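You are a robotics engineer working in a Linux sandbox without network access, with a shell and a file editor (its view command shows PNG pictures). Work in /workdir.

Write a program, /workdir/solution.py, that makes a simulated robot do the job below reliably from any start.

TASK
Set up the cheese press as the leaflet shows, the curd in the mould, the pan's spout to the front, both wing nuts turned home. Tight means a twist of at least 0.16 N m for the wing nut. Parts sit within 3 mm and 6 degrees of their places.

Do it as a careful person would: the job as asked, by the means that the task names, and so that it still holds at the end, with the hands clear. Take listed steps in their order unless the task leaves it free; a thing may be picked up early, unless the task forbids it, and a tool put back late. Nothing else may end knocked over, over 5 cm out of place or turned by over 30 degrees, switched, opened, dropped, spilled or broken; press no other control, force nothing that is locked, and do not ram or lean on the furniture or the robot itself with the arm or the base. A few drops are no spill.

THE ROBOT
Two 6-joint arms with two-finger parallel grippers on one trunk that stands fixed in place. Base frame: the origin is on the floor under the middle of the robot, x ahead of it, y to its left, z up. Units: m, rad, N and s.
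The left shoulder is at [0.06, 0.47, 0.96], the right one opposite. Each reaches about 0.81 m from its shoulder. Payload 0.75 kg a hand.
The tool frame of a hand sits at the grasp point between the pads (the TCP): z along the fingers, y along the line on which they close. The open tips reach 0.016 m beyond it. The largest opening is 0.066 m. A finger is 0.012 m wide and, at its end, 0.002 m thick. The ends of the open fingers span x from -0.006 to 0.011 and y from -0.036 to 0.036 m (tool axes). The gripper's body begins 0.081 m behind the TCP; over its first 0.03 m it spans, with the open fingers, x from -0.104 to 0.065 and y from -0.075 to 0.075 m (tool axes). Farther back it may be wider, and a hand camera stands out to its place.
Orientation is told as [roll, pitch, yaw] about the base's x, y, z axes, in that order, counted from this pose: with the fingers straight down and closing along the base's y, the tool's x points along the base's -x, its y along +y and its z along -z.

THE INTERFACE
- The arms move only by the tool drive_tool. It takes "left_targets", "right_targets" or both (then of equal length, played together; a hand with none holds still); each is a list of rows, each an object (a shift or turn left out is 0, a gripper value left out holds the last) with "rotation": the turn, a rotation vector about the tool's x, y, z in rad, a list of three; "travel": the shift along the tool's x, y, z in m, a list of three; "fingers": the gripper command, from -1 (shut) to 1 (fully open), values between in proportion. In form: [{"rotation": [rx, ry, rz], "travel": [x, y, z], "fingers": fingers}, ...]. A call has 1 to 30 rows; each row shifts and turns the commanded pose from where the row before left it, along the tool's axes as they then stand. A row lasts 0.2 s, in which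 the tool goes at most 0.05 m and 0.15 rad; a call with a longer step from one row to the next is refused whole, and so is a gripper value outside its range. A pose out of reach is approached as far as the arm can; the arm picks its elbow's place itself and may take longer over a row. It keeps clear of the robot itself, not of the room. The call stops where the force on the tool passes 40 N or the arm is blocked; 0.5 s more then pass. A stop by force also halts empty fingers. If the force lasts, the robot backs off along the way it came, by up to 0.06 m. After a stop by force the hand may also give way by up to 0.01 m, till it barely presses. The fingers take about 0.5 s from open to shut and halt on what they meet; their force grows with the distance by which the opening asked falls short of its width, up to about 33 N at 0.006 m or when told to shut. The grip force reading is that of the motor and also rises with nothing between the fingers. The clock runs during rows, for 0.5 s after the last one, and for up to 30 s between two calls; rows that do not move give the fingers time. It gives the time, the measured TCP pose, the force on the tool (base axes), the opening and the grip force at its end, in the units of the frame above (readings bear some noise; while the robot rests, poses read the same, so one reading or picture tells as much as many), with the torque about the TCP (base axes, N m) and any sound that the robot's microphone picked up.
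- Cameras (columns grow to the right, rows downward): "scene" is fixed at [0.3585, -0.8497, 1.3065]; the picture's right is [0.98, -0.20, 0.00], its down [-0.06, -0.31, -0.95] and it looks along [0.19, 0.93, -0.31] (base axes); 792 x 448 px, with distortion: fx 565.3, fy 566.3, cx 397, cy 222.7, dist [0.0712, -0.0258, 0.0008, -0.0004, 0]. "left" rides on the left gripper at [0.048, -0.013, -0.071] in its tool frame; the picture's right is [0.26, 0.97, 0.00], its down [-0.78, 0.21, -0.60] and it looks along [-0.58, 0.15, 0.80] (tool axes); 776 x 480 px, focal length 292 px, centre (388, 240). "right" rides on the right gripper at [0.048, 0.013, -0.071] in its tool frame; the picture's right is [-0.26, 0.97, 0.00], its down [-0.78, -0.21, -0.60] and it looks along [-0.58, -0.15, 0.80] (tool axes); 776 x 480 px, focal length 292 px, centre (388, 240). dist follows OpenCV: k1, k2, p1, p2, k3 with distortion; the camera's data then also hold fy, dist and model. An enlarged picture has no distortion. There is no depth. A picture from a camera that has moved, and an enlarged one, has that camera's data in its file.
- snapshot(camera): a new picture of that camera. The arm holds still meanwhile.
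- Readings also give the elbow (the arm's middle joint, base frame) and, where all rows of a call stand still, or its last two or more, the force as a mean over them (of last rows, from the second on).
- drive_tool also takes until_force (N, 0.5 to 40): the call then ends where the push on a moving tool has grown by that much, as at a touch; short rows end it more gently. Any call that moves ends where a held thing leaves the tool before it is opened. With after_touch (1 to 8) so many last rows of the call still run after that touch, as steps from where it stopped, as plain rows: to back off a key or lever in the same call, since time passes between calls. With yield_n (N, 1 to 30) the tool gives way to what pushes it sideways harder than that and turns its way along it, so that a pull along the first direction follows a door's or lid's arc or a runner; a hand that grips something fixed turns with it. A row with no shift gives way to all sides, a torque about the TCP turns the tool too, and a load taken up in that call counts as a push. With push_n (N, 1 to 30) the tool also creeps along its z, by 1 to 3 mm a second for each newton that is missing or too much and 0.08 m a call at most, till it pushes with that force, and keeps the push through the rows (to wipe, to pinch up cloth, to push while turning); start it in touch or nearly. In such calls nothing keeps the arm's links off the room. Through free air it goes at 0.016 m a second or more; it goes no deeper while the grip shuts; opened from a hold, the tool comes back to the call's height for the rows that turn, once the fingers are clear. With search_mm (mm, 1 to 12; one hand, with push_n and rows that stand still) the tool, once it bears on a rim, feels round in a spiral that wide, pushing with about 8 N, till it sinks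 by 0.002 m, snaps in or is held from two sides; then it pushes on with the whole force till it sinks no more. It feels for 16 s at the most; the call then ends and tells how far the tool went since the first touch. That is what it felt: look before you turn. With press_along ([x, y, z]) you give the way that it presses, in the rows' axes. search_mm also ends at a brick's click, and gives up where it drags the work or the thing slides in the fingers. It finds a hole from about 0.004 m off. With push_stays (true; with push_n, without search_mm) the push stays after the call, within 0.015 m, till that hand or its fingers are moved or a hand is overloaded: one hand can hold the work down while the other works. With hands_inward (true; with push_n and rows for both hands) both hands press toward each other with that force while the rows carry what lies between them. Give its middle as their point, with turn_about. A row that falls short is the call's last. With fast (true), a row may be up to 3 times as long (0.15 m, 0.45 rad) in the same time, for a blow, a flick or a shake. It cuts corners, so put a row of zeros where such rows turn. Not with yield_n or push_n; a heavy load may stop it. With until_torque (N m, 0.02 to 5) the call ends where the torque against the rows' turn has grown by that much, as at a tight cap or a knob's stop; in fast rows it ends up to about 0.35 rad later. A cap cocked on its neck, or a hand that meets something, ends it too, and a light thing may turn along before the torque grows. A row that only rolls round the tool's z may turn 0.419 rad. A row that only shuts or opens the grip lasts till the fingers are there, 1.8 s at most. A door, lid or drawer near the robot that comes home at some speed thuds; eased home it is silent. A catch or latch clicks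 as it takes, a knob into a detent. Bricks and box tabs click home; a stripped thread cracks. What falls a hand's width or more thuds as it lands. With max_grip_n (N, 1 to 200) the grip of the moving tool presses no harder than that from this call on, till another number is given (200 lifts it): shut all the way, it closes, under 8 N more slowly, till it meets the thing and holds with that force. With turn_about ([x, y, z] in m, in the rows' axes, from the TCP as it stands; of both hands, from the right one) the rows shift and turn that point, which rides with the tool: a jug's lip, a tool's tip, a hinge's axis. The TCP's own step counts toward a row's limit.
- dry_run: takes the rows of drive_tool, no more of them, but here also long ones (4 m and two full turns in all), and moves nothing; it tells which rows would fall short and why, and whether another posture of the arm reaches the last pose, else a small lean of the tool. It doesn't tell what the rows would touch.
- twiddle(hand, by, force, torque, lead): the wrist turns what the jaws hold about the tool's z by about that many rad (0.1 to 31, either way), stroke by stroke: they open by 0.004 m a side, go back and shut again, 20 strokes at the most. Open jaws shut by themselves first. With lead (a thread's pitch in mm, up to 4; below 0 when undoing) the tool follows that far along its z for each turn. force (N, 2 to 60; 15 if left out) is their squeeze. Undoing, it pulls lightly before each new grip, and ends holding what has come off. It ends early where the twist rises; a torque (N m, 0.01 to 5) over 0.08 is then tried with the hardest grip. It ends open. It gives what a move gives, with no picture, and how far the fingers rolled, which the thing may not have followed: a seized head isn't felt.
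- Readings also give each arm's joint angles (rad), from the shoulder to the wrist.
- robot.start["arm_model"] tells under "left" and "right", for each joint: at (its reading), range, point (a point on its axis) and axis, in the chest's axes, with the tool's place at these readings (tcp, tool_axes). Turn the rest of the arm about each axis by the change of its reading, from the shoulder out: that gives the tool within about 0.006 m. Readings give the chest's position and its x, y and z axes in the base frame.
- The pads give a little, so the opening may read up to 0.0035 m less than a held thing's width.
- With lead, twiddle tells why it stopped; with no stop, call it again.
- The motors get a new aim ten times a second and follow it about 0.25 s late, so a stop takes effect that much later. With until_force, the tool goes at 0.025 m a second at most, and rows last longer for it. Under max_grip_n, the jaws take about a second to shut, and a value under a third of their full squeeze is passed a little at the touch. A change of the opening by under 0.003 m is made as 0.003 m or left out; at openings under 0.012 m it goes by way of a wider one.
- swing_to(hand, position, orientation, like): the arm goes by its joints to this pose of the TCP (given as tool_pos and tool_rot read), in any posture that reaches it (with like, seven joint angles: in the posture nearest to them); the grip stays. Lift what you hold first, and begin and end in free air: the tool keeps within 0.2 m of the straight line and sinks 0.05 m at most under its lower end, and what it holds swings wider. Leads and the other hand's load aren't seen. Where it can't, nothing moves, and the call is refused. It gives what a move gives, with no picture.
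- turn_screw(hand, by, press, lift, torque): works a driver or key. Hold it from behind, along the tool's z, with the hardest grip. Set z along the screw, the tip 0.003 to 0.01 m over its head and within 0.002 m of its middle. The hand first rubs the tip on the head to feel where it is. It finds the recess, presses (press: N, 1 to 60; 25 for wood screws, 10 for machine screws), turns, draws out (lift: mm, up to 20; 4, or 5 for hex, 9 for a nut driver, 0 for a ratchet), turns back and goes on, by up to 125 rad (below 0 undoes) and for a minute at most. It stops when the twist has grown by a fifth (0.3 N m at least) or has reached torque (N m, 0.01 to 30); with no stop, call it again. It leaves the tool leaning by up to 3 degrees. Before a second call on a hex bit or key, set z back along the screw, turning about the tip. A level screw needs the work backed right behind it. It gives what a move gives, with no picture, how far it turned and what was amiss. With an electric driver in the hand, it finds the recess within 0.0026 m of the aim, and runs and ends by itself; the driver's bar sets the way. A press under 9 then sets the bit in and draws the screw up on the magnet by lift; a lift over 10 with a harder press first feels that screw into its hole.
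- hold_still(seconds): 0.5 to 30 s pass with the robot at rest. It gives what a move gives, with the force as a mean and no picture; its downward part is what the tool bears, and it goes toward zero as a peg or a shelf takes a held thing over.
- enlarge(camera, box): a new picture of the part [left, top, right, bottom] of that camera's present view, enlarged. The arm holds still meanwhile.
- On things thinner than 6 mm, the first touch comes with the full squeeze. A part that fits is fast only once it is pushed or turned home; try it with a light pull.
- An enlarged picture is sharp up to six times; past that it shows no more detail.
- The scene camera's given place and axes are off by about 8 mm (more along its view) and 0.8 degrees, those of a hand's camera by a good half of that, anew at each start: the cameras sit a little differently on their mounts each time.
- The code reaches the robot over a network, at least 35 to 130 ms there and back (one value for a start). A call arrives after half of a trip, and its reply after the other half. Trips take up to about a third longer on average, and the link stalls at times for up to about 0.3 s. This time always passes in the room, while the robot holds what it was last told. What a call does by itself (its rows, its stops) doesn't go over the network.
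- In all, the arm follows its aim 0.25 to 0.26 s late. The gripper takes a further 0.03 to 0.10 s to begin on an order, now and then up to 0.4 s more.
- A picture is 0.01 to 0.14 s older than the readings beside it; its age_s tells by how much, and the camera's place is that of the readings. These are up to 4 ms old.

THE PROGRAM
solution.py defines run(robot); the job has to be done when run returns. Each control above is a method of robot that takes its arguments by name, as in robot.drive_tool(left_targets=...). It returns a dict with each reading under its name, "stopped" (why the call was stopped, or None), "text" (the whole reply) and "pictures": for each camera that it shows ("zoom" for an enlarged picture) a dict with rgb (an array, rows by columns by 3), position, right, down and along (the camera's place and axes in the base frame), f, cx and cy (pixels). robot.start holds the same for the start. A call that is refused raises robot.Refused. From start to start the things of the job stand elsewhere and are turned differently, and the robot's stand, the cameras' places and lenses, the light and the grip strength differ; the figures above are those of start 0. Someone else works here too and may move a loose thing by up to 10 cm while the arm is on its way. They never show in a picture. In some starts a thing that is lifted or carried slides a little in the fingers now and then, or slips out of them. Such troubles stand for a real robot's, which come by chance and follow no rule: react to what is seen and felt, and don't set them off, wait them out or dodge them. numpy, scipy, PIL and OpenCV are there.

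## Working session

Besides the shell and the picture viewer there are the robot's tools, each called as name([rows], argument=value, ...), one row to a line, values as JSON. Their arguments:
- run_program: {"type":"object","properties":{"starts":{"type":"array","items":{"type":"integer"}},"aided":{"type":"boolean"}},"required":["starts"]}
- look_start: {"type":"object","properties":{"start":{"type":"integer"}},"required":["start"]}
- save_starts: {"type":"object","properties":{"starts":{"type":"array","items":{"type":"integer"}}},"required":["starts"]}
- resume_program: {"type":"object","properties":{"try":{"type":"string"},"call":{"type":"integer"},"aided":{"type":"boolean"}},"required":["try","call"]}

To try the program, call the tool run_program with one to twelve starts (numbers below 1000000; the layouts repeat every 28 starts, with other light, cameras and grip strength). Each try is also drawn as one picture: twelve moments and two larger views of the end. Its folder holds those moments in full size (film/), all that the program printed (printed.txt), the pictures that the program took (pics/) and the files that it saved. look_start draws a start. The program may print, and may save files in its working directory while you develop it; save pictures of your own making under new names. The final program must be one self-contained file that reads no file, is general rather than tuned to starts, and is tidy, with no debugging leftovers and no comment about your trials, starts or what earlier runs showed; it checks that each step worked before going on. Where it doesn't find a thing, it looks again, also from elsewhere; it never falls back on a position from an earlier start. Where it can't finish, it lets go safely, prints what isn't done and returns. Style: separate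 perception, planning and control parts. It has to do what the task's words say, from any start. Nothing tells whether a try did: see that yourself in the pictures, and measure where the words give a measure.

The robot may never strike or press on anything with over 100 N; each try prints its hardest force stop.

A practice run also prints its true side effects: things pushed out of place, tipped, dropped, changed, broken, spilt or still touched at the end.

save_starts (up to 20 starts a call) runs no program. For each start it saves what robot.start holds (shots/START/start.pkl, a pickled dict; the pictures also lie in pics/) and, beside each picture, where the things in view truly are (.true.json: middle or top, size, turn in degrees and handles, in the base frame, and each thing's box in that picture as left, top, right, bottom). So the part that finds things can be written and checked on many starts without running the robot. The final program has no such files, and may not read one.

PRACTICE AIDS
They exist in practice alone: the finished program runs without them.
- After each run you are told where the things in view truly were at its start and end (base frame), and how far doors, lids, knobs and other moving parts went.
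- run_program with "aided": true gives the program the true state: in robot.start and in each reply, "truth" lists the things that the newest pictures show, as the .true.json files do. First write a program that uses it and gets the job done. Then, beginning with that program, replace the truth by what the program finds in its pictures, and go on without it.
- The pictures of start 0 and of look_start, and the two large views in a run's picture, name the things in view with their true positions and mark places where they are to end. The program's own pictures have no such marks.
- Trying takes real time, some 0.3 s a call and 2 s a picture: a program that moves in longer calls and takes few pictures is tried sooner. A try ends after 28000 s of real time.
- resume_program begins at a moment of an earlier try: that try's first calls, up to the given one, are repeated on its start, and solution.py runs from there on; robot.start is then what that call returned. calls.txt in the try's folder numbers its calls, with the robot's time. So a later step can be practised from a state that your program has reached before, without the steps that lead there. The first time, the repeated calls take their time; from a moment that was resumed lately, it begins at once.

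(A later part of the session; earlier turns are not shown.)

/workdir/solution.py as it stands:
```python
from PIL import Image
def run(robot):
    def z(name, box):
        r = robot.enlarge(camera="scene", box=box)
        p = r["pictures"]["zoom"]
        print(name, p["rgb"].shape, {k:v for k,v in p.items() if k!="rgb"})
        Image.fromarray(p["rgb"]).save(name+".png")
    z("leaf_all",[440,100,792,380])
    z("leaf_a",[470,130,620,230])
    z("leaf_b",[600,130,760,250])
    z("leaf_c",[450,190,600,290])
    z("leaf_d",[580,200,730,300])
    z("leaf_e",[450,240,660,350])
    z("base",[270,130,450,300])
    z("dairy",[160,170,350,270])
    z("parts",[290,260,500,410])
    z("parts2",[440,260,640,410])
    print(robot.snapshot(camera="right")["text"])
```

```bash
mkdir -p /workdir/src /workdir/exp; cd /workdir; cat > src/kin0.py <<'EOF'
import math, pickle, time
import numpy as np, cv2
from scipy.spatial.transform import Rotation as Rot
R_DOWN = np.diag([-1.0, 1.0, -1.0])
def rv2m(v): return Rot.from_rotvec(np.asarray(v, float)).as_matrix()
def m2rv(R): return Rot.from_matrix(R).as_rotvec()
def rpy2m(r): return Rot.from_euler("xyz", r).as_matrix() @ R_DOWN
def m2rpy(R): return Rot.from_matrix(R @ R_DOWN).as_euler("xyz")
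def Rz(a): return rv2m([0, 0, a])
def Ry(a): return rv2m([0, a, 0])
def Rx(a): return rv2m([a, 0, 0])
def tool_R(az, tilt, spin=0.0):
    """tool leaning by tilt toward azimuth az"""
    return Rz(az) @ Ry(-tilt) @ R_DOWN @ Rz(spin)
SH = {"left": np.array([0.06, 0.47, 0.96]), "right": np.array([0.06, -0.47, 0.96])}
LOG = []
class Dev:
    def __init__(s, robot):
        s.r = robot; s.last = robot.start
        s.cmd = {h: s.pose(h) for h in SH}
        s.n = 0
    def pose(s, h):
        return np.array(s.last[h + "_tool_pos"]), rpy2m(s.last[h + "_tool_rot"])
    def call(s, name, tag="", **kw):
        t = time.time()
        r = getattr(s.r, name)(**kw)
        s.n += 1
        if "left_tool_pos" in r or "right_tool_pos" in r: s.last = {**s.last, **r}
        e = {k: v for k, v in r.items() if k != "pictures"}
        e["pictures"] = {c: {k: v for k, v in p.items() if k != "rgb"} for c, p in r.get("pictures", {}).items()}
        e.update(n=s.n, name=name, kw=kw, tag=tag, cmd={h: (p.copy(), R.copy()) for h, (p, R) in s.cmd.items()}, real=time.time() - t)
        LOG.append(e)
        return r
    def rows(s, h, p, R, step=0.04, rstep=0.12, n=None):
        p0, R0 = s.cmd[h]
        rv = m2rv(R0.T @ R)
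        n = n or max(1, math.ceil(max(np.linalg.norm(p - p0) / step, np.linalg.norm(rv) / rstep)))
        out = []
        for i in range(n):
            Ri = R0 @ rv2m(rv * i / n)
            out.append({"travel": (Ri.T @ (p - p0) / n).tolist(), "rotation": (rv / n).tolist()})
        return out
    def move(s, h, p, R=None, tag="", fingers=None, step=0.04, rstep=0.12, n=None, quiet=False, **kw):
        p = np.array(p, float); R = s.cmd[h][1] if R is None else R
        rows = s.rows(h, p, R, step, rstep, n)
        if fingers is not None: rows[0]["fingers"] = fingers
        s.cmd[h] = (p, R)
        for i in range(0, len(rows), 30):
            r = s.call("drive_tool", tag, **{h + "_targets": rows[i:i + 30]}, **kw)
        q, Q = s.pose(h)
        if not quiet: print(s.n, tag, h, "t", r["time_s"], "err mm", np.round((q - p) * 1e3, 1), "deg", np.round(np.degrees(m2rv(Q @ R.T)), 2), "F", r[h + "_force"], "w", r[h + "_width"], r[h+"_finger_force"], r["stopped"], list(r["pictures"]))
        return r
    def save(s):
        pickle.dump(LOG, open("log.pkl", "wb"))
def truth(r, name):
    return [o for o in r["truth"] if o["name"] == name] if isinstance(r["truth"], list) else r["truth"]
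EOF
cat > exp/e1.py <<'EOF'
def run(robot):
    d = Dev(robot)
    print(type(robot.start["truth"]), str(robot.start["truth"])[:600])
    try:
        t0=time.time()
        r = d.move("right", [0.33, -0.35, 1.13], tool_R(0, 0), "a"); print(r["text"]); print(r.keys())
        d.call("snapshot", camera="right")
        d.move("right", [0.33, -0.35, 1.13], tool_R(0, 0), "zero")
        d.move("right", [0.33, -0.35, 1.13], tool_R(0, 0), "zero")
        for k in range(6): d.move("right", [0.33+0.001*(k+1), -0.35, 1.13], None, "x1mm")
        for k in range(6): d.move("right", [0.336-0.001*(k+1), -0.35, 1.13], None, "-x1mm")
        for k in range(6): d.move("right", [0.33, -0.35+0.001*(k+1), 1.13], None, "y1mm")
        for k in range(6): d.move("right", [0.33, -0.344-0.001*(k+1), 1.13], None, "-y1mm")
        for k in range(6): d.move("right", [0.33, -0.35, 1.13+0.001*(k+1)], None, "z1mm")
        for k in range(6): d.move("right", [0.33, -0.35, 1.136-0.001*(k+1)], None, "-z1mm")
        for p, az, t in [([0.40,-0.35,1.10],0,-0.3),([0.40,-0.25,1.10],0.5,-0.3),([0.35,-0.45,1.05],0,0),([0.45,-0.35,1.05],0,0),([0.35,-0.3,1.03],0.7,0.2),([0.33,-0.35,1.13],0,0)]:
            d.move("right", p, tool_R(az, t), "v"); d.call("snapshot", camera="right")
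        for p, az, t in [([0.40,0.35,1.12],0,-0.3),([0.40,0.25,1.12],-0.5,-0.3),([0.33,0.45,1.06],0,0),([0.45,0.35,1.06],0,0),([0.33,0.3,1.06],-0.7,0.2),([0.33,0.15,1.1],-0.9,0.0),([0.33,0.35,1.13],0,0)]:
            d.move("left", p, tool_R(az, t), "v"); d.call("snapshot", camera="left")
        print("real", time.time()-t0, [round(e["real"],2) for e in LOG])
    finally:
        d.save()
EOF
cat src/kin0.py exp/e1.py > solution.py
```

```text
(no output)
```

run_program(starts=[3], aided=true)

```text
start 3: the program ran to its end; ended at 53 s after 66 calls; force stops 0; side effects: none; picture: runs/005_start3/film.png
truly, at the start (base frame, m): press base middle [0.506, -0.035, 1.032], turned -91.0 degrees; drip pan middle [0.508, 0.4, 0.934], turned -90.0 degrees; draining grid middle [0.534, 0.178, 0.942], turned 104.0 degrees; cheese mould middle [0.385, 0.215, 0.962], turned -90.0 degrees; wrapped curd middle [0.375, 0.33, 0.952], turned -90.0 degrees; follower disc middle [0.393, 0.516, 0.929], turned 6.0 degrees; pusher block middle [0.352, -0.485, 0.957], turned -97.0 degrees; pressure bar middle [0.563, -0.424, 0.935], turned 92.0 degrees; press spring middle [0.577, -0.228, 0.945], turned 80.0 degrees; spring washer middle [0.465, -0.354, 0.935], turned -91.0 degrees; press spring middle [0.428, -0.474, 0.945], turned 46.0 degrees; spring washer middle [0.464, -0.419, 0.935], turned -91.0 degrees; wing nut middle [0.411, -0.218, 0.934], turned 146.0 degrees; wing nut middle [0.391, -0.375, 0.934], turned 53.0 degrees; dairy board middle [0.46, 0.315, 0.92], turned -90.0 degrees; press parts board middle [0.465, -0.334, 0.928], turned -91.0 degrees
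truly, at the end (base frame, m): press base middle [0.506, -0.035, 1.032], turned -91.0 degrees; drip pan middle [0.508, 0.4, 0.934], turned -90.0 degrees; draining grid middle [0.534, 0.178, 0.942], turned 104.0 degrees; cheese mould middle [0.385, 0.215, 0.962], turned -90.0 degrees; wrapped curd middle [0.375, 0.33, 0.952], turned -90.0 degrees; follower disc middle [0.393, 0.516, 0.929], turned 6.0 degrees; pusher block middle [0.352, -0.485, 0.957], turned -97.0 degrees; pressure bar middle [0.563, -0.424, 0.935], turned 92.0 degrees; press spring middle [0.577, -0.228, 0.945], turned 80.0 degrees; spring washer middle [0.465, -0.354, 0.935], turned -91.0 degrees; press spring middle [0.428, -0.474, 0.945], turned 46.0 degrees; spring washer middle [0.464, -0.419, 0.935], turned -91.0 degrees; wing nut middle [0.411, -0.218, 0.934], turned 146.0 degrees; wing nut middle [0.391, -0.375, 0.934], turned 53.0 degrees; press parts board middle [0.465, -0.334, 0.928], turned -91.0 degrees; dairy board middle [0.46, 0.315, 0.92], turned -90.0 degrees
-0.29  0.69  0.23] F [-1.3, -0.6, -5.8] w 0.0659 0.1 None []
35 -z1mm right t 26.8 err mm [-0.2  1.2 -2.7] deg [-0.29  0.57  0.23] F [2.7, 1.7, -0.1] w 0.0659 0.1 None []
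36 -z1mm right t 27.6 err mm [ 0.2  0.7 -1.7] deg [-0.17  0.57  0.12] F [2.9, 1.6, 2.1] w 0.0659 0.1 None []
37 -z1mm right t 28.4 err mm [ 0.6  0.7 -1. ] deg [-0.17  0.4   0.12] F [3.8, 1.5, 2.9] w 0.0659 0.1 None []
38 -z1mm right t 29.1 err mm [0.6 0.7 0. ] deg [-0.17  0.4   0.12] F [3.4, 1.5, 2.3] w 0.0659 0.1 None []
39 -z1mm right t 29.9 err mm [ 1.3  1.1 -0.4] deg [-0.11  0.29  0.11] F [5.8, 3.4, 5.3] w 0.0659 0.0 None []
40 -z1mm right t 30.7 err mm [1.3 1.1 0.5] deg [-0.11  0.29  0.11] F [5.2, 2.8, 4.9] w 0.0659 0.1 None []
41 v right t 31.9 err mm [ 0.1  0.7 -1.1] deg [-0.11 -0.11 -0.14] F [-8.1, -2.9, -6.5] w 0.0659 0.2 None []
43 v right t 33.5 err mm [-0.1 -0.1 -1. ] deg [ 0.13  0.33 -0.37] F [-11.1, -7.3, -7.0] w 0.0659 0.1 None []
45 v right t 35.4 err mm [ 0.9 -0.5 -0.5] deg [ 0.23  0.4  -0.12] F [7.0, 0.1, 3.6] w 0.0659 0.0 None []
47 v right t 36.8 err mm [-2.7 -1.1 -1. ] deg [0.17 0.23 0.11] F [-7.6, -2.7, -4.3] w 0.0659 0.0 None []
49 v right t 38.9 err mm [ 2.  -0.7 -2.6] deg [-0.38  0.28 -0.31] F [7.0, 2.9, 2.7] w 0.0659 0.1 None []
51 v right t 40.9 err mm [-3.1  1.  -2.6] deg [-0.    0.17  0.69] F [-5.4, -2.3, -6.0] w 0.0659 0.1 None []
53 v left t 42.4 err mm [-2.2 -0.8 -0.2] deg [ 0.6  -0.4  -0.18] F [-8.8, 3.0, -6.5] w 0.0659 0.0 None []
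55 v left t 44.0 err mm [-1.  18.7  0.6] deg [ 0.32 -0.47  5.81] F [-9.9, 6.3, -7.5] w 0.0659 0.0 None []
57 v left t 45.9 err mm [-20.    9.9  -0.5] deg [-0.12  0.11  5.79] F [5.9, -0.4, 2.7] w 0.0659 0.1 None []
59 v left t 47.3 err mm [-13.3  25.1  -1.1] deg [-0.23 -0.01  5.79] F [-7.3, 2.5, -4.1] w 0.0659 0.1 None []
61 v left t 49.3 err mm [-2.9 12.6 -1.4] deg [0.43 0.11 6.24] F [5.5, -3.2, 3.4] w 0.0659 0.0 None []
63 v left t 50.8 err mm [ 6.4 14.1 -1.6] deg [ 0.44 -0.68  5.73] F [-5.4, 5.3, -5.3] w 0.0659 0.2 None []
65 v left t 53.0 err mm [-8.5 11.  -2.6] deg [ 0.2  -0.56  5.39] F [6.3, -2.4, 4.2] w 0.0659 0.1 None []
real 75.05878639221191 [1.27, 1.3, 0.57, 0.58, 0.61, 0.62, 0.7, 1.6, 0.81, 0.69, 0.75, 0.79, 0.76, 0.77, 1.43, 0.93, 0.93, 0.9, 0.76, 0.93, 0.71, 1.41, 0.64, 0.6, 0.7, 0.69, 0.74, 0.64, 1.49, 0.86, 0.9, 0.94, 0.88, 0.65, 0.72, 1.65, 0.63, 0.75, 0.78, 0.76, 1.23, 1.76, 1.53, 1.08, 1.6, 1.13, 1.45, 1.1, 2.73, 1.25, 1.7, 1.12, 1.48, 1.73, 1.48, 1.13, 1.73, 1.59, 1.37, 1.17, 2.3, 2.23, 1.56, 1.2, 2.24, 1.24]
```

```bash
cd /workdir; d=$(ls -d runs/* | tail -1); echo $d; cat $d/printed.txt | cut -c1-1500; ls $d/pics | wc -l
```

```text
runs/005_start3
<class 'list'> [{'name': 'press base', 'centre': [0.506, -0.035, 1.032], 'size': [0.24, 0.16, 0.235], 'yaw': -91.0, 'tilt': 0, 'foot_top_z': [0.915, 1.15]}, {'name': 'drip pan', 'centre': [0.508, 0.4, 0.934], 'size': [0.12, 0.148, 0.018], 'yaw': -90.0, 'tilt': 0, 'foot_top_z': [0.925, 0.943]}, {'name': 'draining grid', 'centre': [0.534, 0.178, 0.942], 'size': [0.111, 0.111, 0.034], 'yaw': 104.0, 'tilt': 0, 'foot_top_z': [0.925, 0.959]}, {'name': 'cheese mould', 'centre': [0.385, 0.215, 0.962], 'size': [0.078, 0.078, 0.075], 'yaw': -90.0, 'tilt': 0, 'foot_top_z': [0.925, 1.0]}, {'name': 'wrapped curd', 'centr
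1 a right t 1.2 err mm [-0.8  0.8  2.6] deg [ 0.11 -0.17  0.11] F [-0.2, -0.8, 2.2] w 0.0659 0.0 None []
time_s: 1.2
left_tool_pos: [0.3972, 0.4707, 1.1334]
left_tool_rot: [-0.002, 0.014, 0.0]
left_force: [1.6, 0.0, 2.3]
left_moment: [0.07, 0.23, 0.03]
left_width: 0.0659
left_finger_force: 0.0
left_joint angles: [-0.003, -0.037, 0.0, 1.368, 0.002, 1.824, -0.003]
left_elbow: [0.1089, 0.4701, 1.2622]
right_tool_pos: [0.3292, -0.3492, 1.1326]
right_tool_rot: [0.002, -0.003, 0.002]
right_force: [-0.2, -0.8, 2.2]
right_moment: [-0.06, 0.22, 0.01]
right_width: 0.0659
right_finger_force: 0.0
right_joint angles: [0.421, -0.19, 0.0, 1.538, 0.002, 1.791, 0.419]
right_elbow: [0.0619, -0.4689, 1.2659]
right joints allow a turn about the tool's z of: [2.618, -3.316]
chest position: [-0.0, -0.0, 0.96]
chest axes: [[1.0, 0.0, 0.0], [0.0, 1.0, 0.0], [0.0, 0.0, 1.0]]
dict_keys(['stopped', 'text', 'time_s', 'left_tool_pos', 'left_tool_rot', 'left_force', 'left_moment', 'left_width', 'left_finger_force', 'left_joint angles', 'left_elbow', 'right_tool_pos', 'right_tool_rot', 'right_force', 'right_moment', 'right_width', 'right_finger_force', 'right_joint angles', 'right_elbow', "right joints allow a turn about the tool's z of", 'chest position', 'chest axes', 'truth', 'pictures'])
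3 zero right t 2.0 err mm [-0.6  0.8  2.4] deg [ 0.11 -0.17  0.11] F [-0.7, 0.1, 2.2] w 0.0659 0.1 None []
4 zero right t 2.8 err mm [-0.6  0.8  2.3] deg [ 0.11 -0.17  0.11] F [-1.0, -0.8, 1.7] w 0.0659 0.1 None []
5 x1mm right t 3.5 err mm [-0.7  1.   1.1] deg [0.   0.   0.23] F [-2.9, -0.9, -0.6] w 0.0659 0.1 None []
6 x1mm right t 4.3 err mm [-1.3  0.8  0.6] deg [-0.    0.11  0.11] F [-3.1, -1.1, -0.8] w 0.0659 0.0 None []
7 x1mm right t 5.1 err mm [-2.2  0.8  0.7] deg [-0.    0.11  0.11] F [-2.8, -0.8, -2.7] w 0.0659 0.1 None []
8 x1mm right t 5.8 err mm [-3.   0.4  0.5] deg [-0.    0.11  0.11] F [-3.3, -1.2, -0.8] w 0.0659 0.2 None []
9 x1mm right t 6.6 err mm [-2.8  0.4 -0.9] deg [-0.11  0.29  0.11] F [-5.8, -1.4, -4.6] w 0.0659 0.0 None []
10 x1mm right t 7.4 err mm [-2.6 -0.1 -1.5] deg [-0.12  0.4   0.23] F [-6.1, -2.3, -4.8] w 0.0659 0.1 None []
11 -x1mm right t 8.2 err mm [-1.3 -0.2 -1.5] deg [-0.12  0.4   0.23] F [-2.9, -1.0, -4.3] w 0.0659 0.1 None []
12 -x1mm right t 8.9 err mm [-0.3 -0.2 -1.4] deg [-0.11  0.4   0.11] F [-3.0, -0.6, -3.2] w 0.0659 0.0 None []
13 -x1mm right t 9.7 err mm [ 0.8 -0.1 -1.3] deg [-0.11  0.29  0.11] F [1.2, 0.5, -0.3] w 0.0659 0.0 None []
14 -x1mm right t 10.5 err mm [ 1.7 -0.1 -1.2] deg [-0.12  0.29  0.17] F [3.5, 1.5, 0.9] w 0.0659 0.0 None []
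15 -x1mm right t 11.3 err mm [ 2.7 -0.1 -1.3] deg [-0.12  0.29  0.17] F [6.3, 2.5, 4.2] w 0.0659 0.0 None []
16 -x1mm right t 12.0 err mm [ 3.3  0.3 -1. ] deg [-0.12  0.29  0.17] F [6.8, 3.3, 4.8] w 0.0659 0.1 None []
17 y1mm right t 12.8 err mm [ 2.9  0.1 -0.9] deg [-0.12  0.29  0.17] F [5.4, 3.1, 5.9] w 0.0659 0.1 None []
18 y1mm right t 13.6 err mm [ 2.3 -0.2 -1. ] deg [-0.12  0.29  0.17] F [5.7, 3.0, 5.1] w 0.0659 0.0 None []
19 y1mm right t 14.3 err mm [ 2.2 -1.2 -1.1] deg [-0.12  0.29  0.17] F [3.3, 1.1, 0.4] w 0.0659 0.0 None []
20 y1mm right t 15.1 err mm [ 1.2  0.  -1.2] deg [-0.12  0.29  0.17] F [0.6, -0.1, -0.9] w 0.0659 0.0 None []
21 y1mm right t 15.9 err mm [ 1.2 -1.  -1.2] deg [-0.12  0.29  0.17] F [0.8, -0.5, -1.0] w 0.0659 0.1 None []
22 y1mm right t 16.6 err mm [ 0.6 -0.7 -0.8] deg [-0.12  0.29  0.17] F [-0.8, -1.0, -2.2] w 0.0659 0.1 None []
23 -y1mm right t 17.4 err mm [ 0.6  0.3 -0.7] deg [-0.12  0.29  0.17] F [2.3, 0.5, 0.7] w 0.0659 0.1 None []
24 -y1mm right t 18.2 err mm [ 0.6  1.3 -0.7] deg [-0.12  0.29  0.17] F [1.8, 0.9, 1.6] w 0.0659 0.0 None []
25 -y1mm right t 18.9 err mm [ 0.9  1.4 -0.7] deg [-0.12  0.29  0.17] F [2.8, 1.5, 3.6] w 0.0659 0.1 None []
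26 -y1mm right t 19.7 err mm [ 1.5  1.4 -0.9] deg [-0.12  0.29  0.17] F [2.6, 3.1, 2.5] w 0.0659 0.0 None []
27 -y1mm right t 20.5 err mm [ 1.5  2.  -1.1] deg [-0.12  0.29  0.17] F [7.4, 3.7, 5.4] w 0.0659 0.1 None []
28 -y1mm right t 21.3 err mm [ 1.7  2.2 -1.1] deg [-0.12  0.29  0.17] F [6.0, 4.0, 5.8] w 0.0659 0.1 None []
29 z1mm right t 22.0 err mm [ 1.7  2.  -2.1] deg [-0.12  0.29  0.17] F [2.3, 2.1, 1.1] w 0.0659 0.1 None []
30 z1mm right t 22.8 err mm [ 1.4  1.9 -3. ] deg [-0.12  0.4   0.17] F [2.5, 1.2, -1.6] w 0.0659 0.0 None []
31 z1mm right t 23.6 err mm [ 0.6  1.6 -3.9] deg [-0.23  0.52  0.17] F [0.8, 0.4, -1.8] w 0.0659 0.0 None []
32 z1mm right t 24.5 err mm [ 0.1  1.1 -4.7] deg [-0.29  0.69  0.17] F [-1.1, -0.2, -5.7] w 0.0659 0.0 None []
33 z1mm right t 25.3 err mm [-0.3  1.  -4.6] deg [-0.29  0.8   0.17] F [-0.7, 0.2, -5.7] w 0.0659 0.0 None []
34 z1mm right t 26.1 err mm [-0.2  1.2 -3.9] deg [-0.29  0.69  0.23] F [-1.3, -0.6, -5.8] w 0.0659 0.1 None []
35 -z1mm right t 26.8 err mm [-0.2  1.2 -2.7] deg [-0.29  0.57  0.23] F [2.7, 1.7, -0.1] w 0.0659 0.1 None []
36 -z1mm right t 27.6 err mm [ 0.2  0.7 -1.7] deg [-0.17  0.57  0.12] F [2.9, 1.6, 2.1] w 0.0659 0.1 None []
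37 -z1mm right t 28.4 err mm [ 0.6  0.7 -1. ] deg [-0.17  0.4   0.12] F [3.8, 1.5, 2.9] w 0.0659 0.1 None []
38 -z1mm right t 29.1 err mm [0.6 0.7 0. ] deg [-0.17  0.4   0.12] F [3.4, 1.5, 2.3] w 0.0659 0.1 None []
39 -z1mm right t 29.9 err mm [ 1.3  1.1 -0.4] deg [-0.11  0.29  0.11] F [5.8, 3.4, 5.3] w 0.0659 0.0 None []
40 -z1mm right t 30.7 err mm [1.3 1.1 0.5] deg [-0.11  0.29  0.11] F [5.2, 2.8, 4.9] w 0.0659 0.1 None []
41 v right t 31.9 err mm [ 0.1  0.7 -1.1] deg [-0.11 -0.11 -0.14] F [-8.1, -2.9, -6.5] w 0.0659 0.2 None []
43 v right t 33.5 err mm [-0.1 -0.1 -1. ] deg [ 0.13  0.33 -0.37] F [-11.1, -7.3, -7.0] w 0.0659 0.1 None []
45 v right t 35.4 err mm [ 0.9 -0.5 -0.5] deg [ 0.23  0.4  -0.12] F [7.0, 0.1, 3.6] w 0.0659 0.0 None []
47 v right t 36.8 err mm [-2.7 -1.1 -1. ] deg [0.17 0.23 0.11] F [-7.6, -2.7, -4.3] w 0.0659 0.0 None []
49 v right t 38.9 err mm [ 2.  -0.7 -2.6] deg [-0.38  0.28 -0.31] F [7.0, 2.9, 2.7] w 0.0659 0.1 None []
51 v right t 40.9 err mm [-3.1  1.  -2.6] deg [-0.    0.17  0.69] F [-5.4, -2.3, -6.0] w 0.0659 0.1 None []
53 v left t 42.4 err mm [-2.2 -0.8 -0.2] deg [ 0.6  -0.4  -0.18] F [-8.8, 3.0, -6.5] w 0.0659 0.0 None []
55 v left t 44.0 err mm [-1.  18.7  0.6] deg [ 0.32 -0.47  5.81] F [-9.9, 6.3, -7.5] w 0.0659 0.0 None []
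57 v left t 45.9 err mm [-20.    9.9  -0.5] deg [-0.12  0.11  5.79] F [5.9, -0.4, 2.7] w 0.0659 0.1 None []
59 v left t 47.3 err mm [-13.3  25.1  -1.1] deg [-0.23 -0.01  5.79] F [-7.3, 2.5, -4.1] w 0.0659 0.1 None []
61 v left t 49.3 err mm [-2.9 12.6 -1.4] deg [0.43 0.11 6.24] F [5.5, -3.2, 3.4] w 0.0659 0.0 None []
63 v left t 50.8 err mm [ 6.4 14.1 -1.6] deg [ 0.44 -0.68  5.73] F [-5.4, 5.3, -5.3] w 0.0659 0.2 None []
65 v left t 53.0 err mm [-8.5 11.  -2.6] deg [ 0.2  -0.56  5.39] F [6.3, -2.4, 4.2] w 0.0659 0.1 None []
real 75.05878639221191 [1.27, 1.3, 0.57, 0.58, 0.61, 0.62, 0.7, 1.6, 0.81, 0.69, 0.75, 0.79, 0.76, 0.77, 1.43, 0.93, 0.93, 0.9, 0.76, 0.93, 0.71, 1.41, 0.64, 0.6, 0.7, 0.69, 0.74, 0.64, 1.49, 0.86, 0.9, 0.94, 0.88, 0.65, 0.72, 1.65, 0.63, 0.75, 0.78, 0.76, 1.23, 1.76, 1.53, 1.08, 1.6, 1.13, 1.45, 1.1, 2.73, 1.25, 1.7, 1.12, 1.48, 1.73, 1.48, 1.13, 1.73, 1.59, 1.37, 1.17, 2.3, 2.23, 1.56, 1.2, 2.24, 1.24]
34
```

```bash
cd /workdir; python3 -c "
import pickle
L=pickle.load(open('runs/005_start3/log.pkl','rb'))
for n in (53,55,57): print(L[n-1]['text']); print(L[n-1]['kw']); print()
print(L[1].keys(), L[1]['text'], L[1]['truth'][:2])
"; ls runs/005_start3/pics
```

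```text
time_s: 42.4
left_tool_pos: [0.3978, 0.3492, 1.1198]
left_tool_rot: [0.011, 0.293, 0.0]
left_force: [-8.8, 3.0, -6.5]
left_moment: [0.0, -0.22, -0.02]
left_width: 0.0659
left_finger_force: 0.0
left_joint angles: [0.3, 0.218, 0.0, 1.115, 0.089, 2.093, 0.332]
left_elbow: [0.177, 0.434, 1.2401]
right_tool_pos: [0.3274, -0.3498, 1.1281]
right_tool_rot: [0.0, 0.004, 0.009]
right_force: [-4.7, -2.2, -4.7]
right_moment: [-0.03, -0.03, 0.02]
right_width: 0.0659
right_finger_force: 0.1
right_joint angles: [0.422, -0.195, 0.0, 1.559, 0.002, 1.782, 0.414]
right_elbow: [0.0599, -0.47, 1.266]
left joints allow a turn about the tool's z of: [3.316, -2.618]
chest position: [-0.0, -0.0, 0.96]
chest axes: [[1.0, 0.0, 0.0], [0.0, 1.0, 0.0], [0.0, 0.0, 1.0]]
{'left_targets': [{'travel': [-0.00068633443843901, -0.03025133949908684, 0.0033407190168586683], 'rotation': [-7.844498643166564e-05, 0.07149997610149236, 0.0004955375455248631]}, {'travel': [-0.0009381317667151746, -0.03025119663695593, 0.0032802455427157233], 'rotation': [-7.844498643166564e-05, 0.07149997610149236, 0.0004955375455248631]}, {'travel': [-0.0011849654731135647, -0.0302509247313224, 0.003201938432792802], 'rotation': [-7.844498643166564e-05, 0.07149997610149236, 0.0004955375455248631]}, {'travel': [-0.0014255741582773257, -0.030250525171711198, 0.0031061978615212473], 'rotation': [-7.844498643166564e-05, 0.07149997610149236, 0.0004955375455248631]}]}

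time_s: 44.0
left_tool_pos: [0.399, 0.2687, 1.1206]
left_tool_rot: [0.009, 0.295, -0.396]
left_force: [-9.9, 6.3, -7.5]
left_moment: [-0.17, -0.22, 0.01]
left_width: 0.0659
left_finger_force: 0.0
left_joint angles: [0.522, 0.384, 0.0, 0.862, 0.035, 2.19, 0.14]
left_elbow: [0.2049, 0.3869, 1.2161]
left hand out of reach, approached as far as the arm can: row 5 (row 5: joint 5 at its end (1 is at the shoulder); short by 0.021 m and 0.105 rad)
right_tool_pos: [0.3276, -0.3497, 1.1284]
right_tool_rot: [0.0, 0.002, 0.009]
right_force: [-4.4, -2.1, -4.1]
right_moment: [-0.02, 0.02, 0.0]
right_width: 0.0659
right_finger_force: 0.1
right_joint angles: [0.422, -0.195, 0.0, 1.557, 0.002, 1.782, 0.414]
right_elbow: [0.0599, -0.47, 1.266]
left joints allow a turn about the tool's z of: [3.142, -2.793]
chest position: [-0.0, -0.0, 0.96]
chest axes: [[1.0, 0.0, 0.0], [0.0, 1.0, 0.0], [0.0, 0.0, 1.0]]
{'left_targets': [{'travel': [0.0, -0.019999999999999993, 0.0], 'rotation': [-0.02955202066613396, -2.171002589091027e-18, 0.09553364891256062]}, {'travel': [-0.0019074901151358928, -0.01990008330556051, -0.0005900558383835654], 'rotation': [-0.02955202066613396, -2.171002589091027e-18, 0.09553364891256062]}, {'travel': [-0.003795921219573748, -0.019601331556824825, -0.0011742160338765301], 'rotation': [-0.02955202066613396, -2.171002589091027e-18, 0.09553364891256062]}, {'travel': [-0.0056464247339503525, -0.01910672978251211, -0.0017466438509032164], 'rotation': [-0.02955202066613396, -2.171002589091027e-18, 0.09553364891256062]}, {'travel': [-0.00744051103884519, -0.018421219880057696, -0.0023016197799353728], 'rotation': [-0.02955202066613396, -2.171002589091027e-18, 0.09553364891256062]}]}

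time_s: 45.9
left_tool_pos: [0.31, 0.4599, 1.0595]
left_tool_rot: [-0.002, 0.002, 0.101]
left_force: [5.9, -0.4, 2.7]
left_moment: [0.07, 0.21, 0.02]
left_width: 0.0659
left_finger_force: 0.1
left_joint angles: [0.038, -0.358, 0.0, 1.937, 0.002, 1.564, 0.14]
left_elbow: [0.011, 0.4722, 1.2618]
right_tool_pos: [0.3275, -0.3498, 1.1285]
right_tool_rot: [0.0, 0.002, 0.009]
right_force: [-4.8, -1.7, -4.3]
right_moment: [-0.03, 0.01, 0.02]
right_width: 0.0659
right_finger_force: 0.0
right_joint angles: [0.421, -0.195, 0.0, 1.557, 0.002, 1.782, 0.414]
right_elbow: [0.0599, -0.47, 1.266]
left joints allow a turn about the tool's z of: [3.142, -2.793]
chest position: [-0.0, -0.0, 0.96]
chest axes: [[1.0, 0.0, 0.0], [0.0, 1.0, 0.0], [0.0, 0.0, 1.0]]
{'left_targets': [{'travel': [0.022093065803562042, 0.02365945411263005, 0.01730170213343336], 'rotation': [0.012499209229784538, -0.04895087015094799, -0.08270216161638387]}, {'travel': [0.020866935571114634, 0.025645205016247844, 0.01594103766283077], 'rotation': [0.012499209229784538, -0.04895087015094799, -0.08270216161638387]}, {'travel': [0.01941608834048762, 0.02750341248104773, 0.014621902669418587], 'rotation': [0.012499209229784538, -0.04895087015094799, -0.08270216161638387]}, {'travel': [0.017754139902131726, 0.029216637756125704, 0.013356676861595702], 'rotation': [0.012499209229784538, -0.04895087015094799, -0.08270216161638387]}, {'travel': [0.015896687171558708, 0.03076880270737645, 0.0121572340253187], 'rotation': [0.012499209229784538, -0.04895087015094799, -0.08270216161638387]}, {'travel': [0.013861161816705533, 0.0321453407062294, 0.011034830591982696], 'rotation': [0.012499209229784538, -0.04895087015094799, -0.08270216161638387]}]}

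dict_keys(['stopped', 'text', 'taken', 'truth', 'pictures', 'n', 'name', 'kw', 'tag', 'cmd', 'real']) taken [{'name': 'press base', 'centre': [0.506, -0.035, 1.032], 'size': [0.24, 0.16, 0.235], 'yaw': -91.0, 'tilt': 0, 'foot_top_z': [0.915, 1.15]}, {'name': 'drip pan', 'centre': [0.508, 0.4, 0.934], 'size': [0.12, 0.148, 0.018], 'yaw': -90.0, 'tilt': 0, 'foot_top_z': [0.925, 0.943]}]
000_left.json
000_left.png
000_right.json
000_right.png
000_scene.json
000_scene.png
002_right.json
002_right.png
048_right.json
048_right.png
050_right.json
050_right.png
052_right.json
052_right.png
054_right.json
054_right.png
057_right.json
057_right.png
059_right.json
059_right.png
062_left.json
062_left.png
064_left.json
064_left.png
066_left.json
066_left.png
068_left.json
068_left.png
071_left.json
071_left.png
073_left.json
073_left.png
075_left.json
075_left.png
```

```bash
cd /workdir; cat > sheet.py <<'EOF'
import sys
from PIL import Image, ImageDraw
def sheet(files, out, cols=2, scale=1.0):
    ims=[Image.open(f).convert('RGB') if isinstance(f,str) else Image.fromarray(f) for f in files]
    w=int(max(i.size[0] for i in ims)*scale); h=int(max(i.size[1] for i in ims)*scale)
    W=Image.new('RGB',(cols*w,((len(ims)+cols-1)//cols)*h))
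    for i,im in enumerate(ims):
        im=im.resize((int(im.size[0]*scale),int(im.size[1]*scale)),Image.LANCZOS)
        if isinstance(files[i],str): ImageDraw.Draw(im).text((3,3),files[i].split('/')[-1],fill=(255,255,0))
        W.paste(im,((i%cols)*w,(i//cols)*h))
    W.save(out)
if __name__=='__main__':
    sheet(sys.argv[4:], sys.argv[1], int(sys.argv[2]), float(sys.argv[3]))
EOF
p=runs/005_start3/pics; python3 sheet.py pics/a.png 2 1 $p/048_right.png $p/054_right.png $p/057_right.png $p/062_left.png $p/068_left.png $p/073_left.png
```

```text
(no output)
```

View /workdir/pics/a.png

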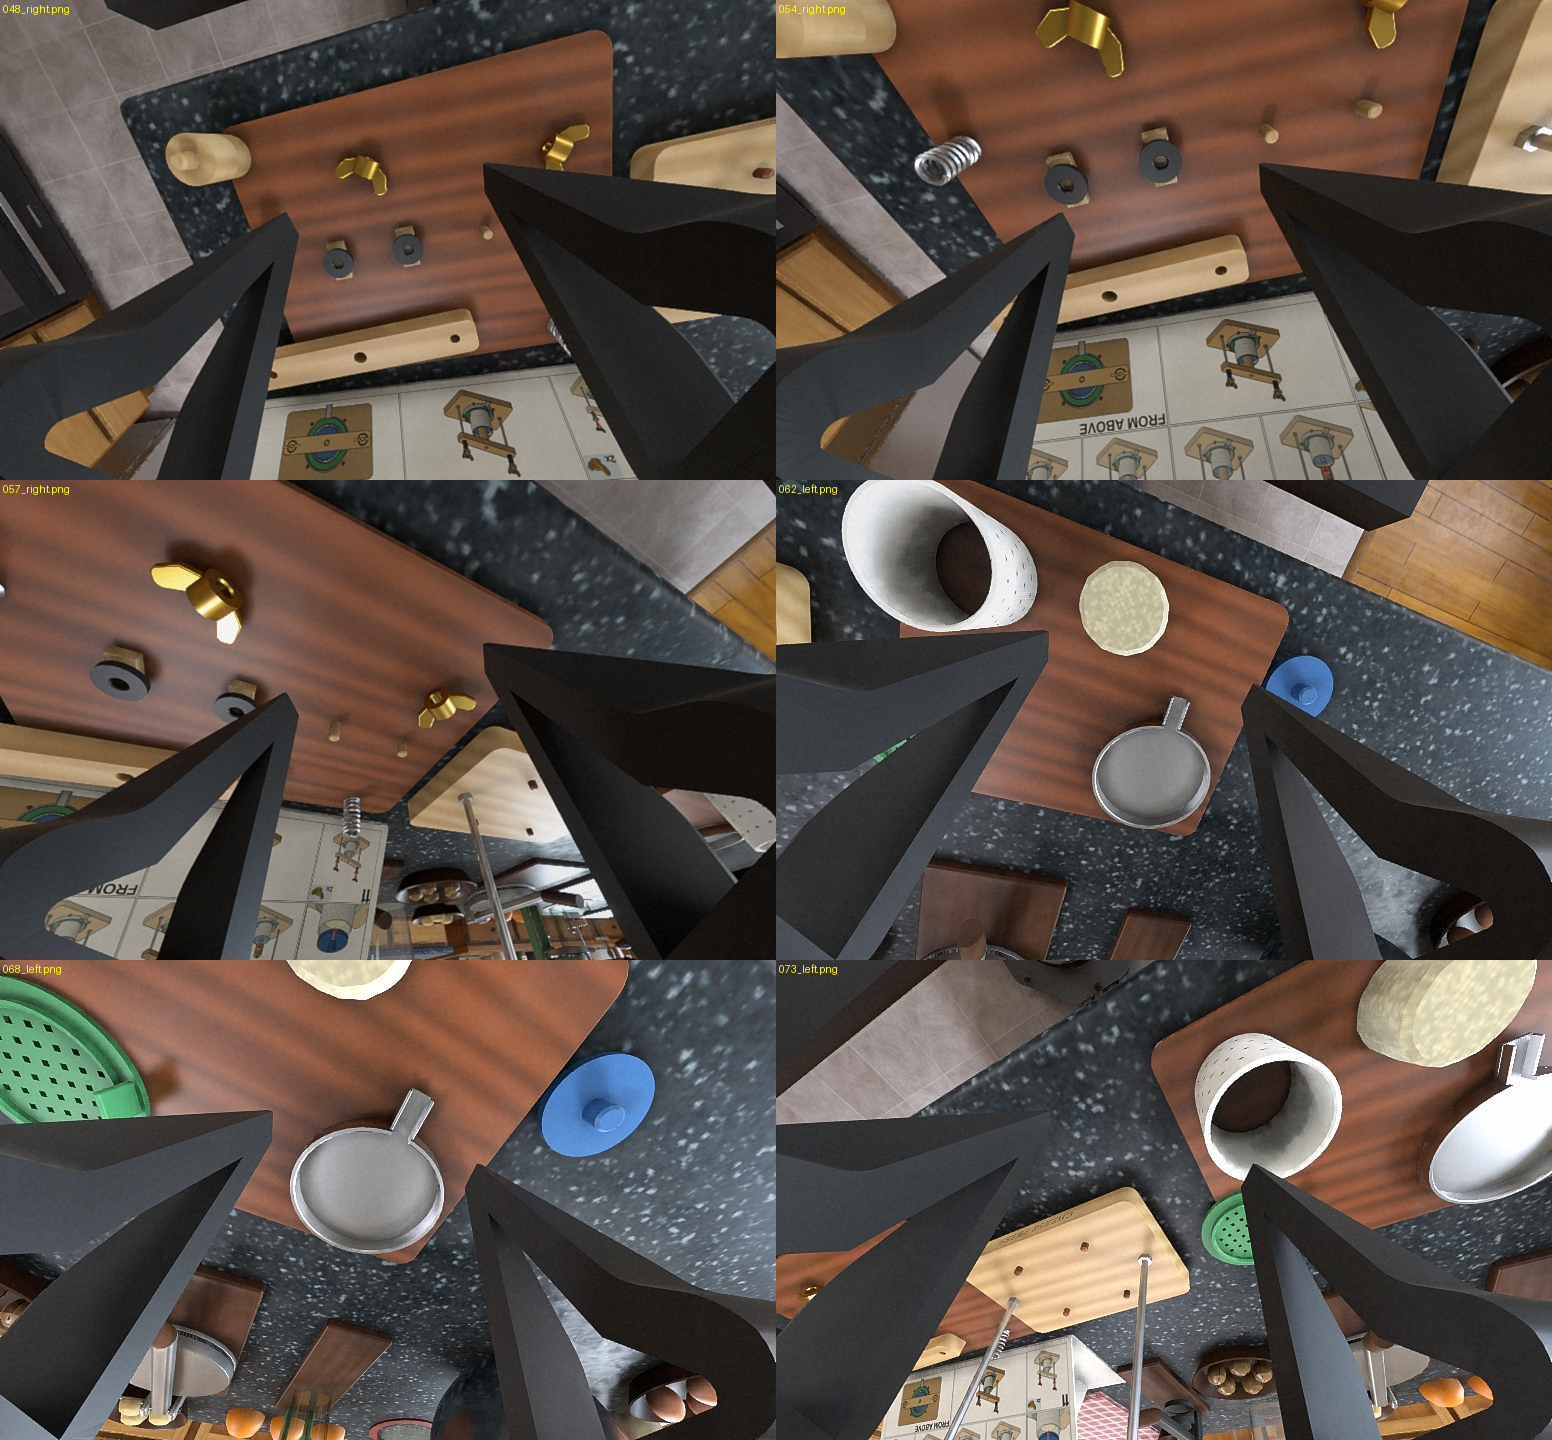

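```bash
cd /workdir; cat > util.py <<'EOF'
import json, glob, pickle, numpy as np, cv2
from PIL import Image
exec(open('/workdir/src/kin0.py').read())
def load(f):
    c=json.load(open(f.replace('.png','.json')))
    c={k:(np.array(v) if isinstance(v,list) else v) for k,v in c.items()}
    c['rgb']=np.array(Image.open(f).convert('RGB'))
    R=np.stack([c['right'],c['down'],c['along']],1); u,s,vt=np.linalg.svd(R); c['R']=u@vt
    return c
def proj(c,P,R=None,p=None):
    R=c['R'] if R is None else R; p=c['position'] if p is None else p
    X=(np.atleast_2d(P)-p)@R
    return X[:,:2]/X[:,2:]*c['f']+[c['cx'],c['cy']]
EOF
cat > t1.py <<'EOF'
from util import *
from sheet import sheet
T=json.load(open('shots/3/pics/000_scene.true.json'))['things']
out=[]
for n in ['048_right','054_right','057_right','062_left','068_left','073_left']:
    c=load(f'runs/005_start3/pics/{n}.png'); im=c['rgb'].copy()
    for o in T:
        if o['tilt']: continue
        s=np.array(o['size'])/2; R=Rz(np.radians(o['yaw']))
        if abs(s[0]-s[1])<1e-4:
            a=np.linspace(0,2*np.pi,40); P=np.stack([s[0]*np.cos(a),s[0]*np.sin(a),a*0+s[2]],1)
        else:
            z=s[2] if 'base' not in o['name'] and 'parts' not in o['name'] else -s[2]+(0.025 if 'base' in o['name'] else 0.01)
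            P=np.array([[1,1,0],[1,-1,0],[-1,-1,0],[-1,1,0]])*s+[0,0,z]
        P=P@R.T+o['centre']
        if (((P-c['position'])@c['R'])[:,2]<0.02).any(): continue
        cv2.polylines(im,[np.int32(proj(c,P))],True,(255,0,255))
    out.append(im)
sheet(out,'pics/a.png',2,0.8)
EOF
python3 t1.py
```

```text
(no output)
```

View /workdir/pics/a.png

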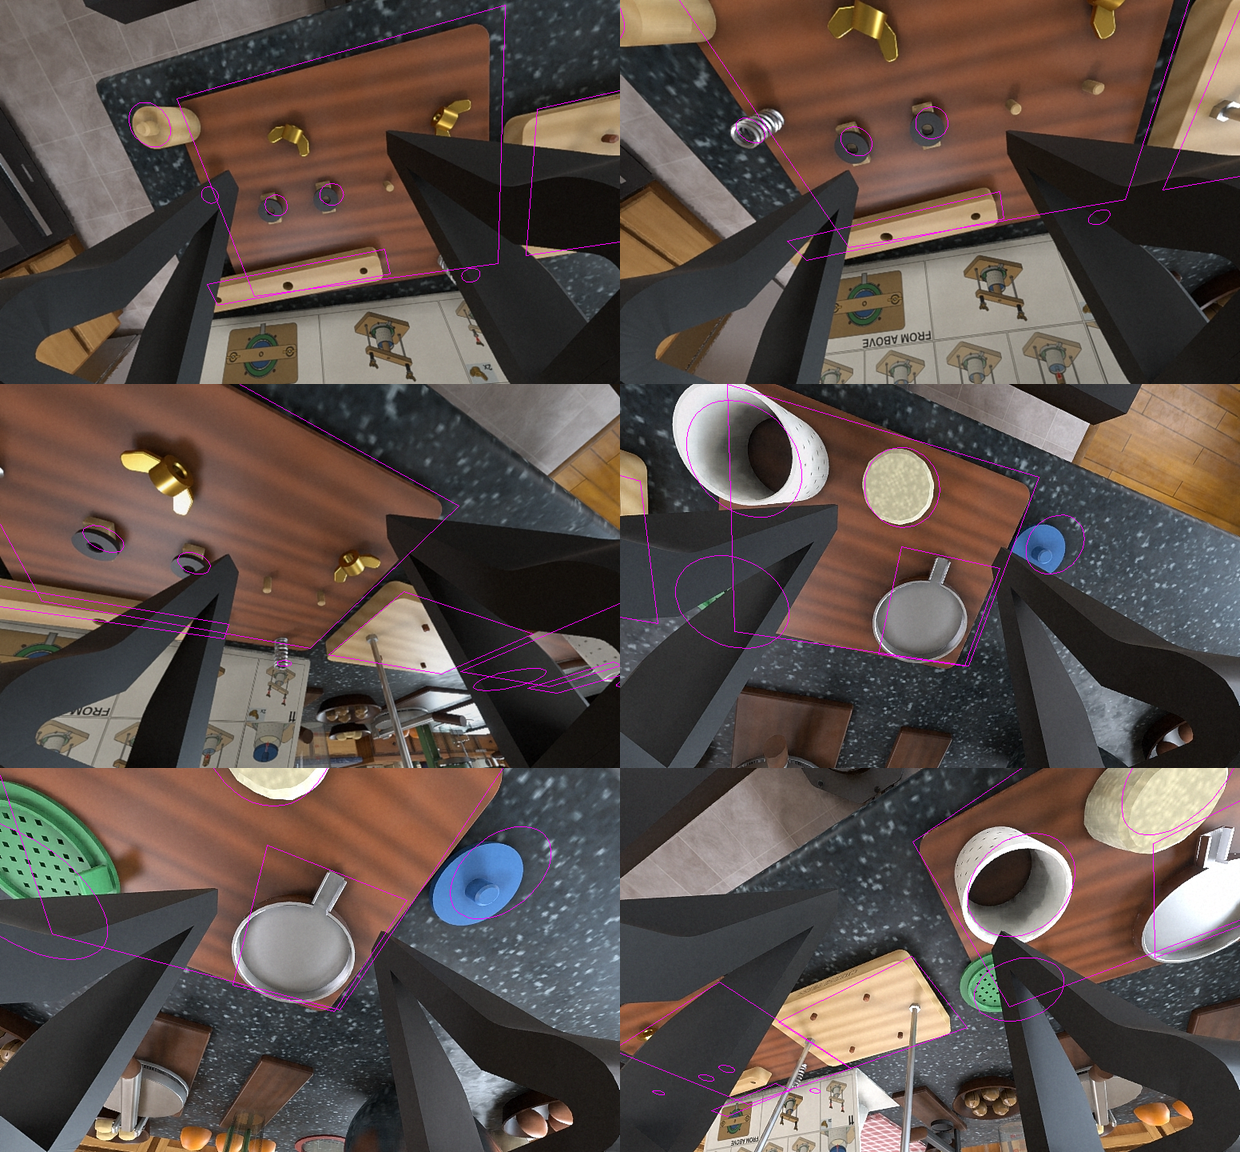

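```bash
cd /workdir; cat >> src/kin0.py <<'EOF'
LIM = np.array([[-3.05433, 3.05433], [-1.81514, 1.22173], [0.03491, 3.10669], [-3.05433, 3.05433], [-1.8326, 2.19911], [-3.05433, 3.05433]])
SGN = {"right": np.ones(6), "left": np.array([-1, 1, 1, -1, 1, -1.0])}
UP = np.array([0.05955, 0, 0.3]); L1 = np.linalg.norm(UP); A1 = math.atan2(UP[0], UP[2]); L2 = 0.3; L3 = 0.1997
def q_of(h, r):
    a = r[h + "_joint angles"]
    return np.array([a[0], a[1], a[3], a[4], a[5], a[6]]) * SGN[h]
def q7(h, q):
    a = q * SGN[h]
    return [a[0], a[1], 0.0, a[2], a[3], a[4], a[5]]
def fk(h, q):
    R0 = Rz(q[0]); Rf = R0 @ Ry(q[1] + q[2])
    w = SH[h] + R0 @ Ry(q[1]) @ UP + Rf[:, 2] * L2
    R = Rf @ Rz(q[3]) @ Ry(q[4]) @ Rz(q[5])
    return w + L3 * R[:, 2], R
def ik(h, p, R, margin=0.03, flip=False):
    w = np.asarray(p) - L3 * R[:, 2] - SH[h]
    d = np.linalg.norm(w); c = (d * d - L1 * L1 - L2 * L2) / (2 * L1 * L2)
    if abs(c) > 1: return None
    b = math.acos(c); q0 = math.atan2(w[1], w[0])
    q1 = math.atan2(math.hypot(w[0], w[1]), w[2]) - math.atan2(L2 * math.sin(b), L1 + L2 * math.cos(b)) - A1
    q2 = b + A1
    M = (Rz(q0) @ Ry(q1 + q2)).T @ R
    s = -1 if flip else 1
    q = np.array([q0, q1, q2, math.atan2(s * M[1, 2], s * M[0, 2]), s * math.acos(np.clip(M[2, 2], -1, 1)), math.atan2(s * M[2, 1], -s * M[2, 0])])
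    if (q < LIM[:, 0] + margin).any() or (q > LIM[:, 1] - margin).any(): return None
    return q
def swing(d, h, p, R, tag=""):
    q = ik(h, p, R)
    d.cmd[h] = (np.array(p, float), R)
    t0 = d.last["time_s"]
    r = d.call("swing_to", tag, hand=h, position=list(map(float, p)), orientation=m2rpy(R).tolist(), like=q7(h, q))
    a, Q = d.pose(h)
    print(d.n, tag, h, "swing t %.1f" % (r["time_s"] - t0), "err mm", np.round((a - p) * 1e3, 1), "deg", np.round(np.degrees(m2rv(Q @ R.T)), 2), r["stopped"])
    return r
EOF
python3 -c "
from util import *
L=pickle.load(open('runs/005_start3/log.pkl','rb'))
E=[]
for e in L:
    if 'left_tool_pos' not in e: continue
    for h in SH:
        p,R=fk(h,q_of(h,e)); E.append(np.r_[(p-e[h+'_tool_pos'])*1e3, 1e3*m2rv(R@rpy2m(e[h+'_tool_rot']).T)])
        assert np.allclose(ik(h,p,R,0),q_of(h,e),atol=1e-6)
print(np.mean(E,0).round(2),np.std(E,0).round(2))
"
cat > exp/e2.py <<'EOF'
def run(robot):
    d = Dev(robot)
    rng = np.random.default_rng(1)
    try:
        for h, sg in (("left", 1), ("right", -1)):
            k = 0
            while k < 22:
                p = np.array([rng.uniform(0.28, 0.46), sg * rng.uniform(0.18, 0.6), rng.uniform(1.06, 1.2)])
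                if h == "right": p[1] -= 0.1
                az = math.atan2(p[1] - SH[h][1], p[0] - SH[h][0]) + rng.uniform(-0.5, 0.5)
                spin = rng.uniform(-1.2, 1.2) if k % 3 else sg*rng.uniform(1.5, 2.5)
                R = tool_R(az, rng.uniform(-0.3, 0.3) if k % 3 else rng.uniform(0, 0.7), spin)
                if ik(h, p, R, 0.08) is None: continue
                try:
                    swing(d, h, p, R)
                except robot.Refused as e:
                    print("refused", e); continue
                d.call("snapshot", camera=h); k += 1
                if k % 7 == 0:
                    for j in range(2):
                        d.move(h, p + [0.01, 0.01, 0.01] if j == 0 else p - [0.01, 0.01, 0.01]); d.move(h, p); d.call("snapshot", camera=h)
            swing(d, h, [0.25, sg * 0.5, 1.15], tool_R(0, 0))
        print(d.call("dry_run", right_targets=[{"travel": [0, 0, -0.5]}])["text"])
        print(d.call("dry_run", right_targets=[{"travel": [0, 0, -0.01]}])["text"])
    finally:
        d.save()
EOF
cat src/kin0.py exp/e2.py > solution.py
```

```text
[-0.05 -0.13  0.02  0.23  1.01 -0.65] [0.21 0.26 0.25 0.81 1.2  1.64]
```

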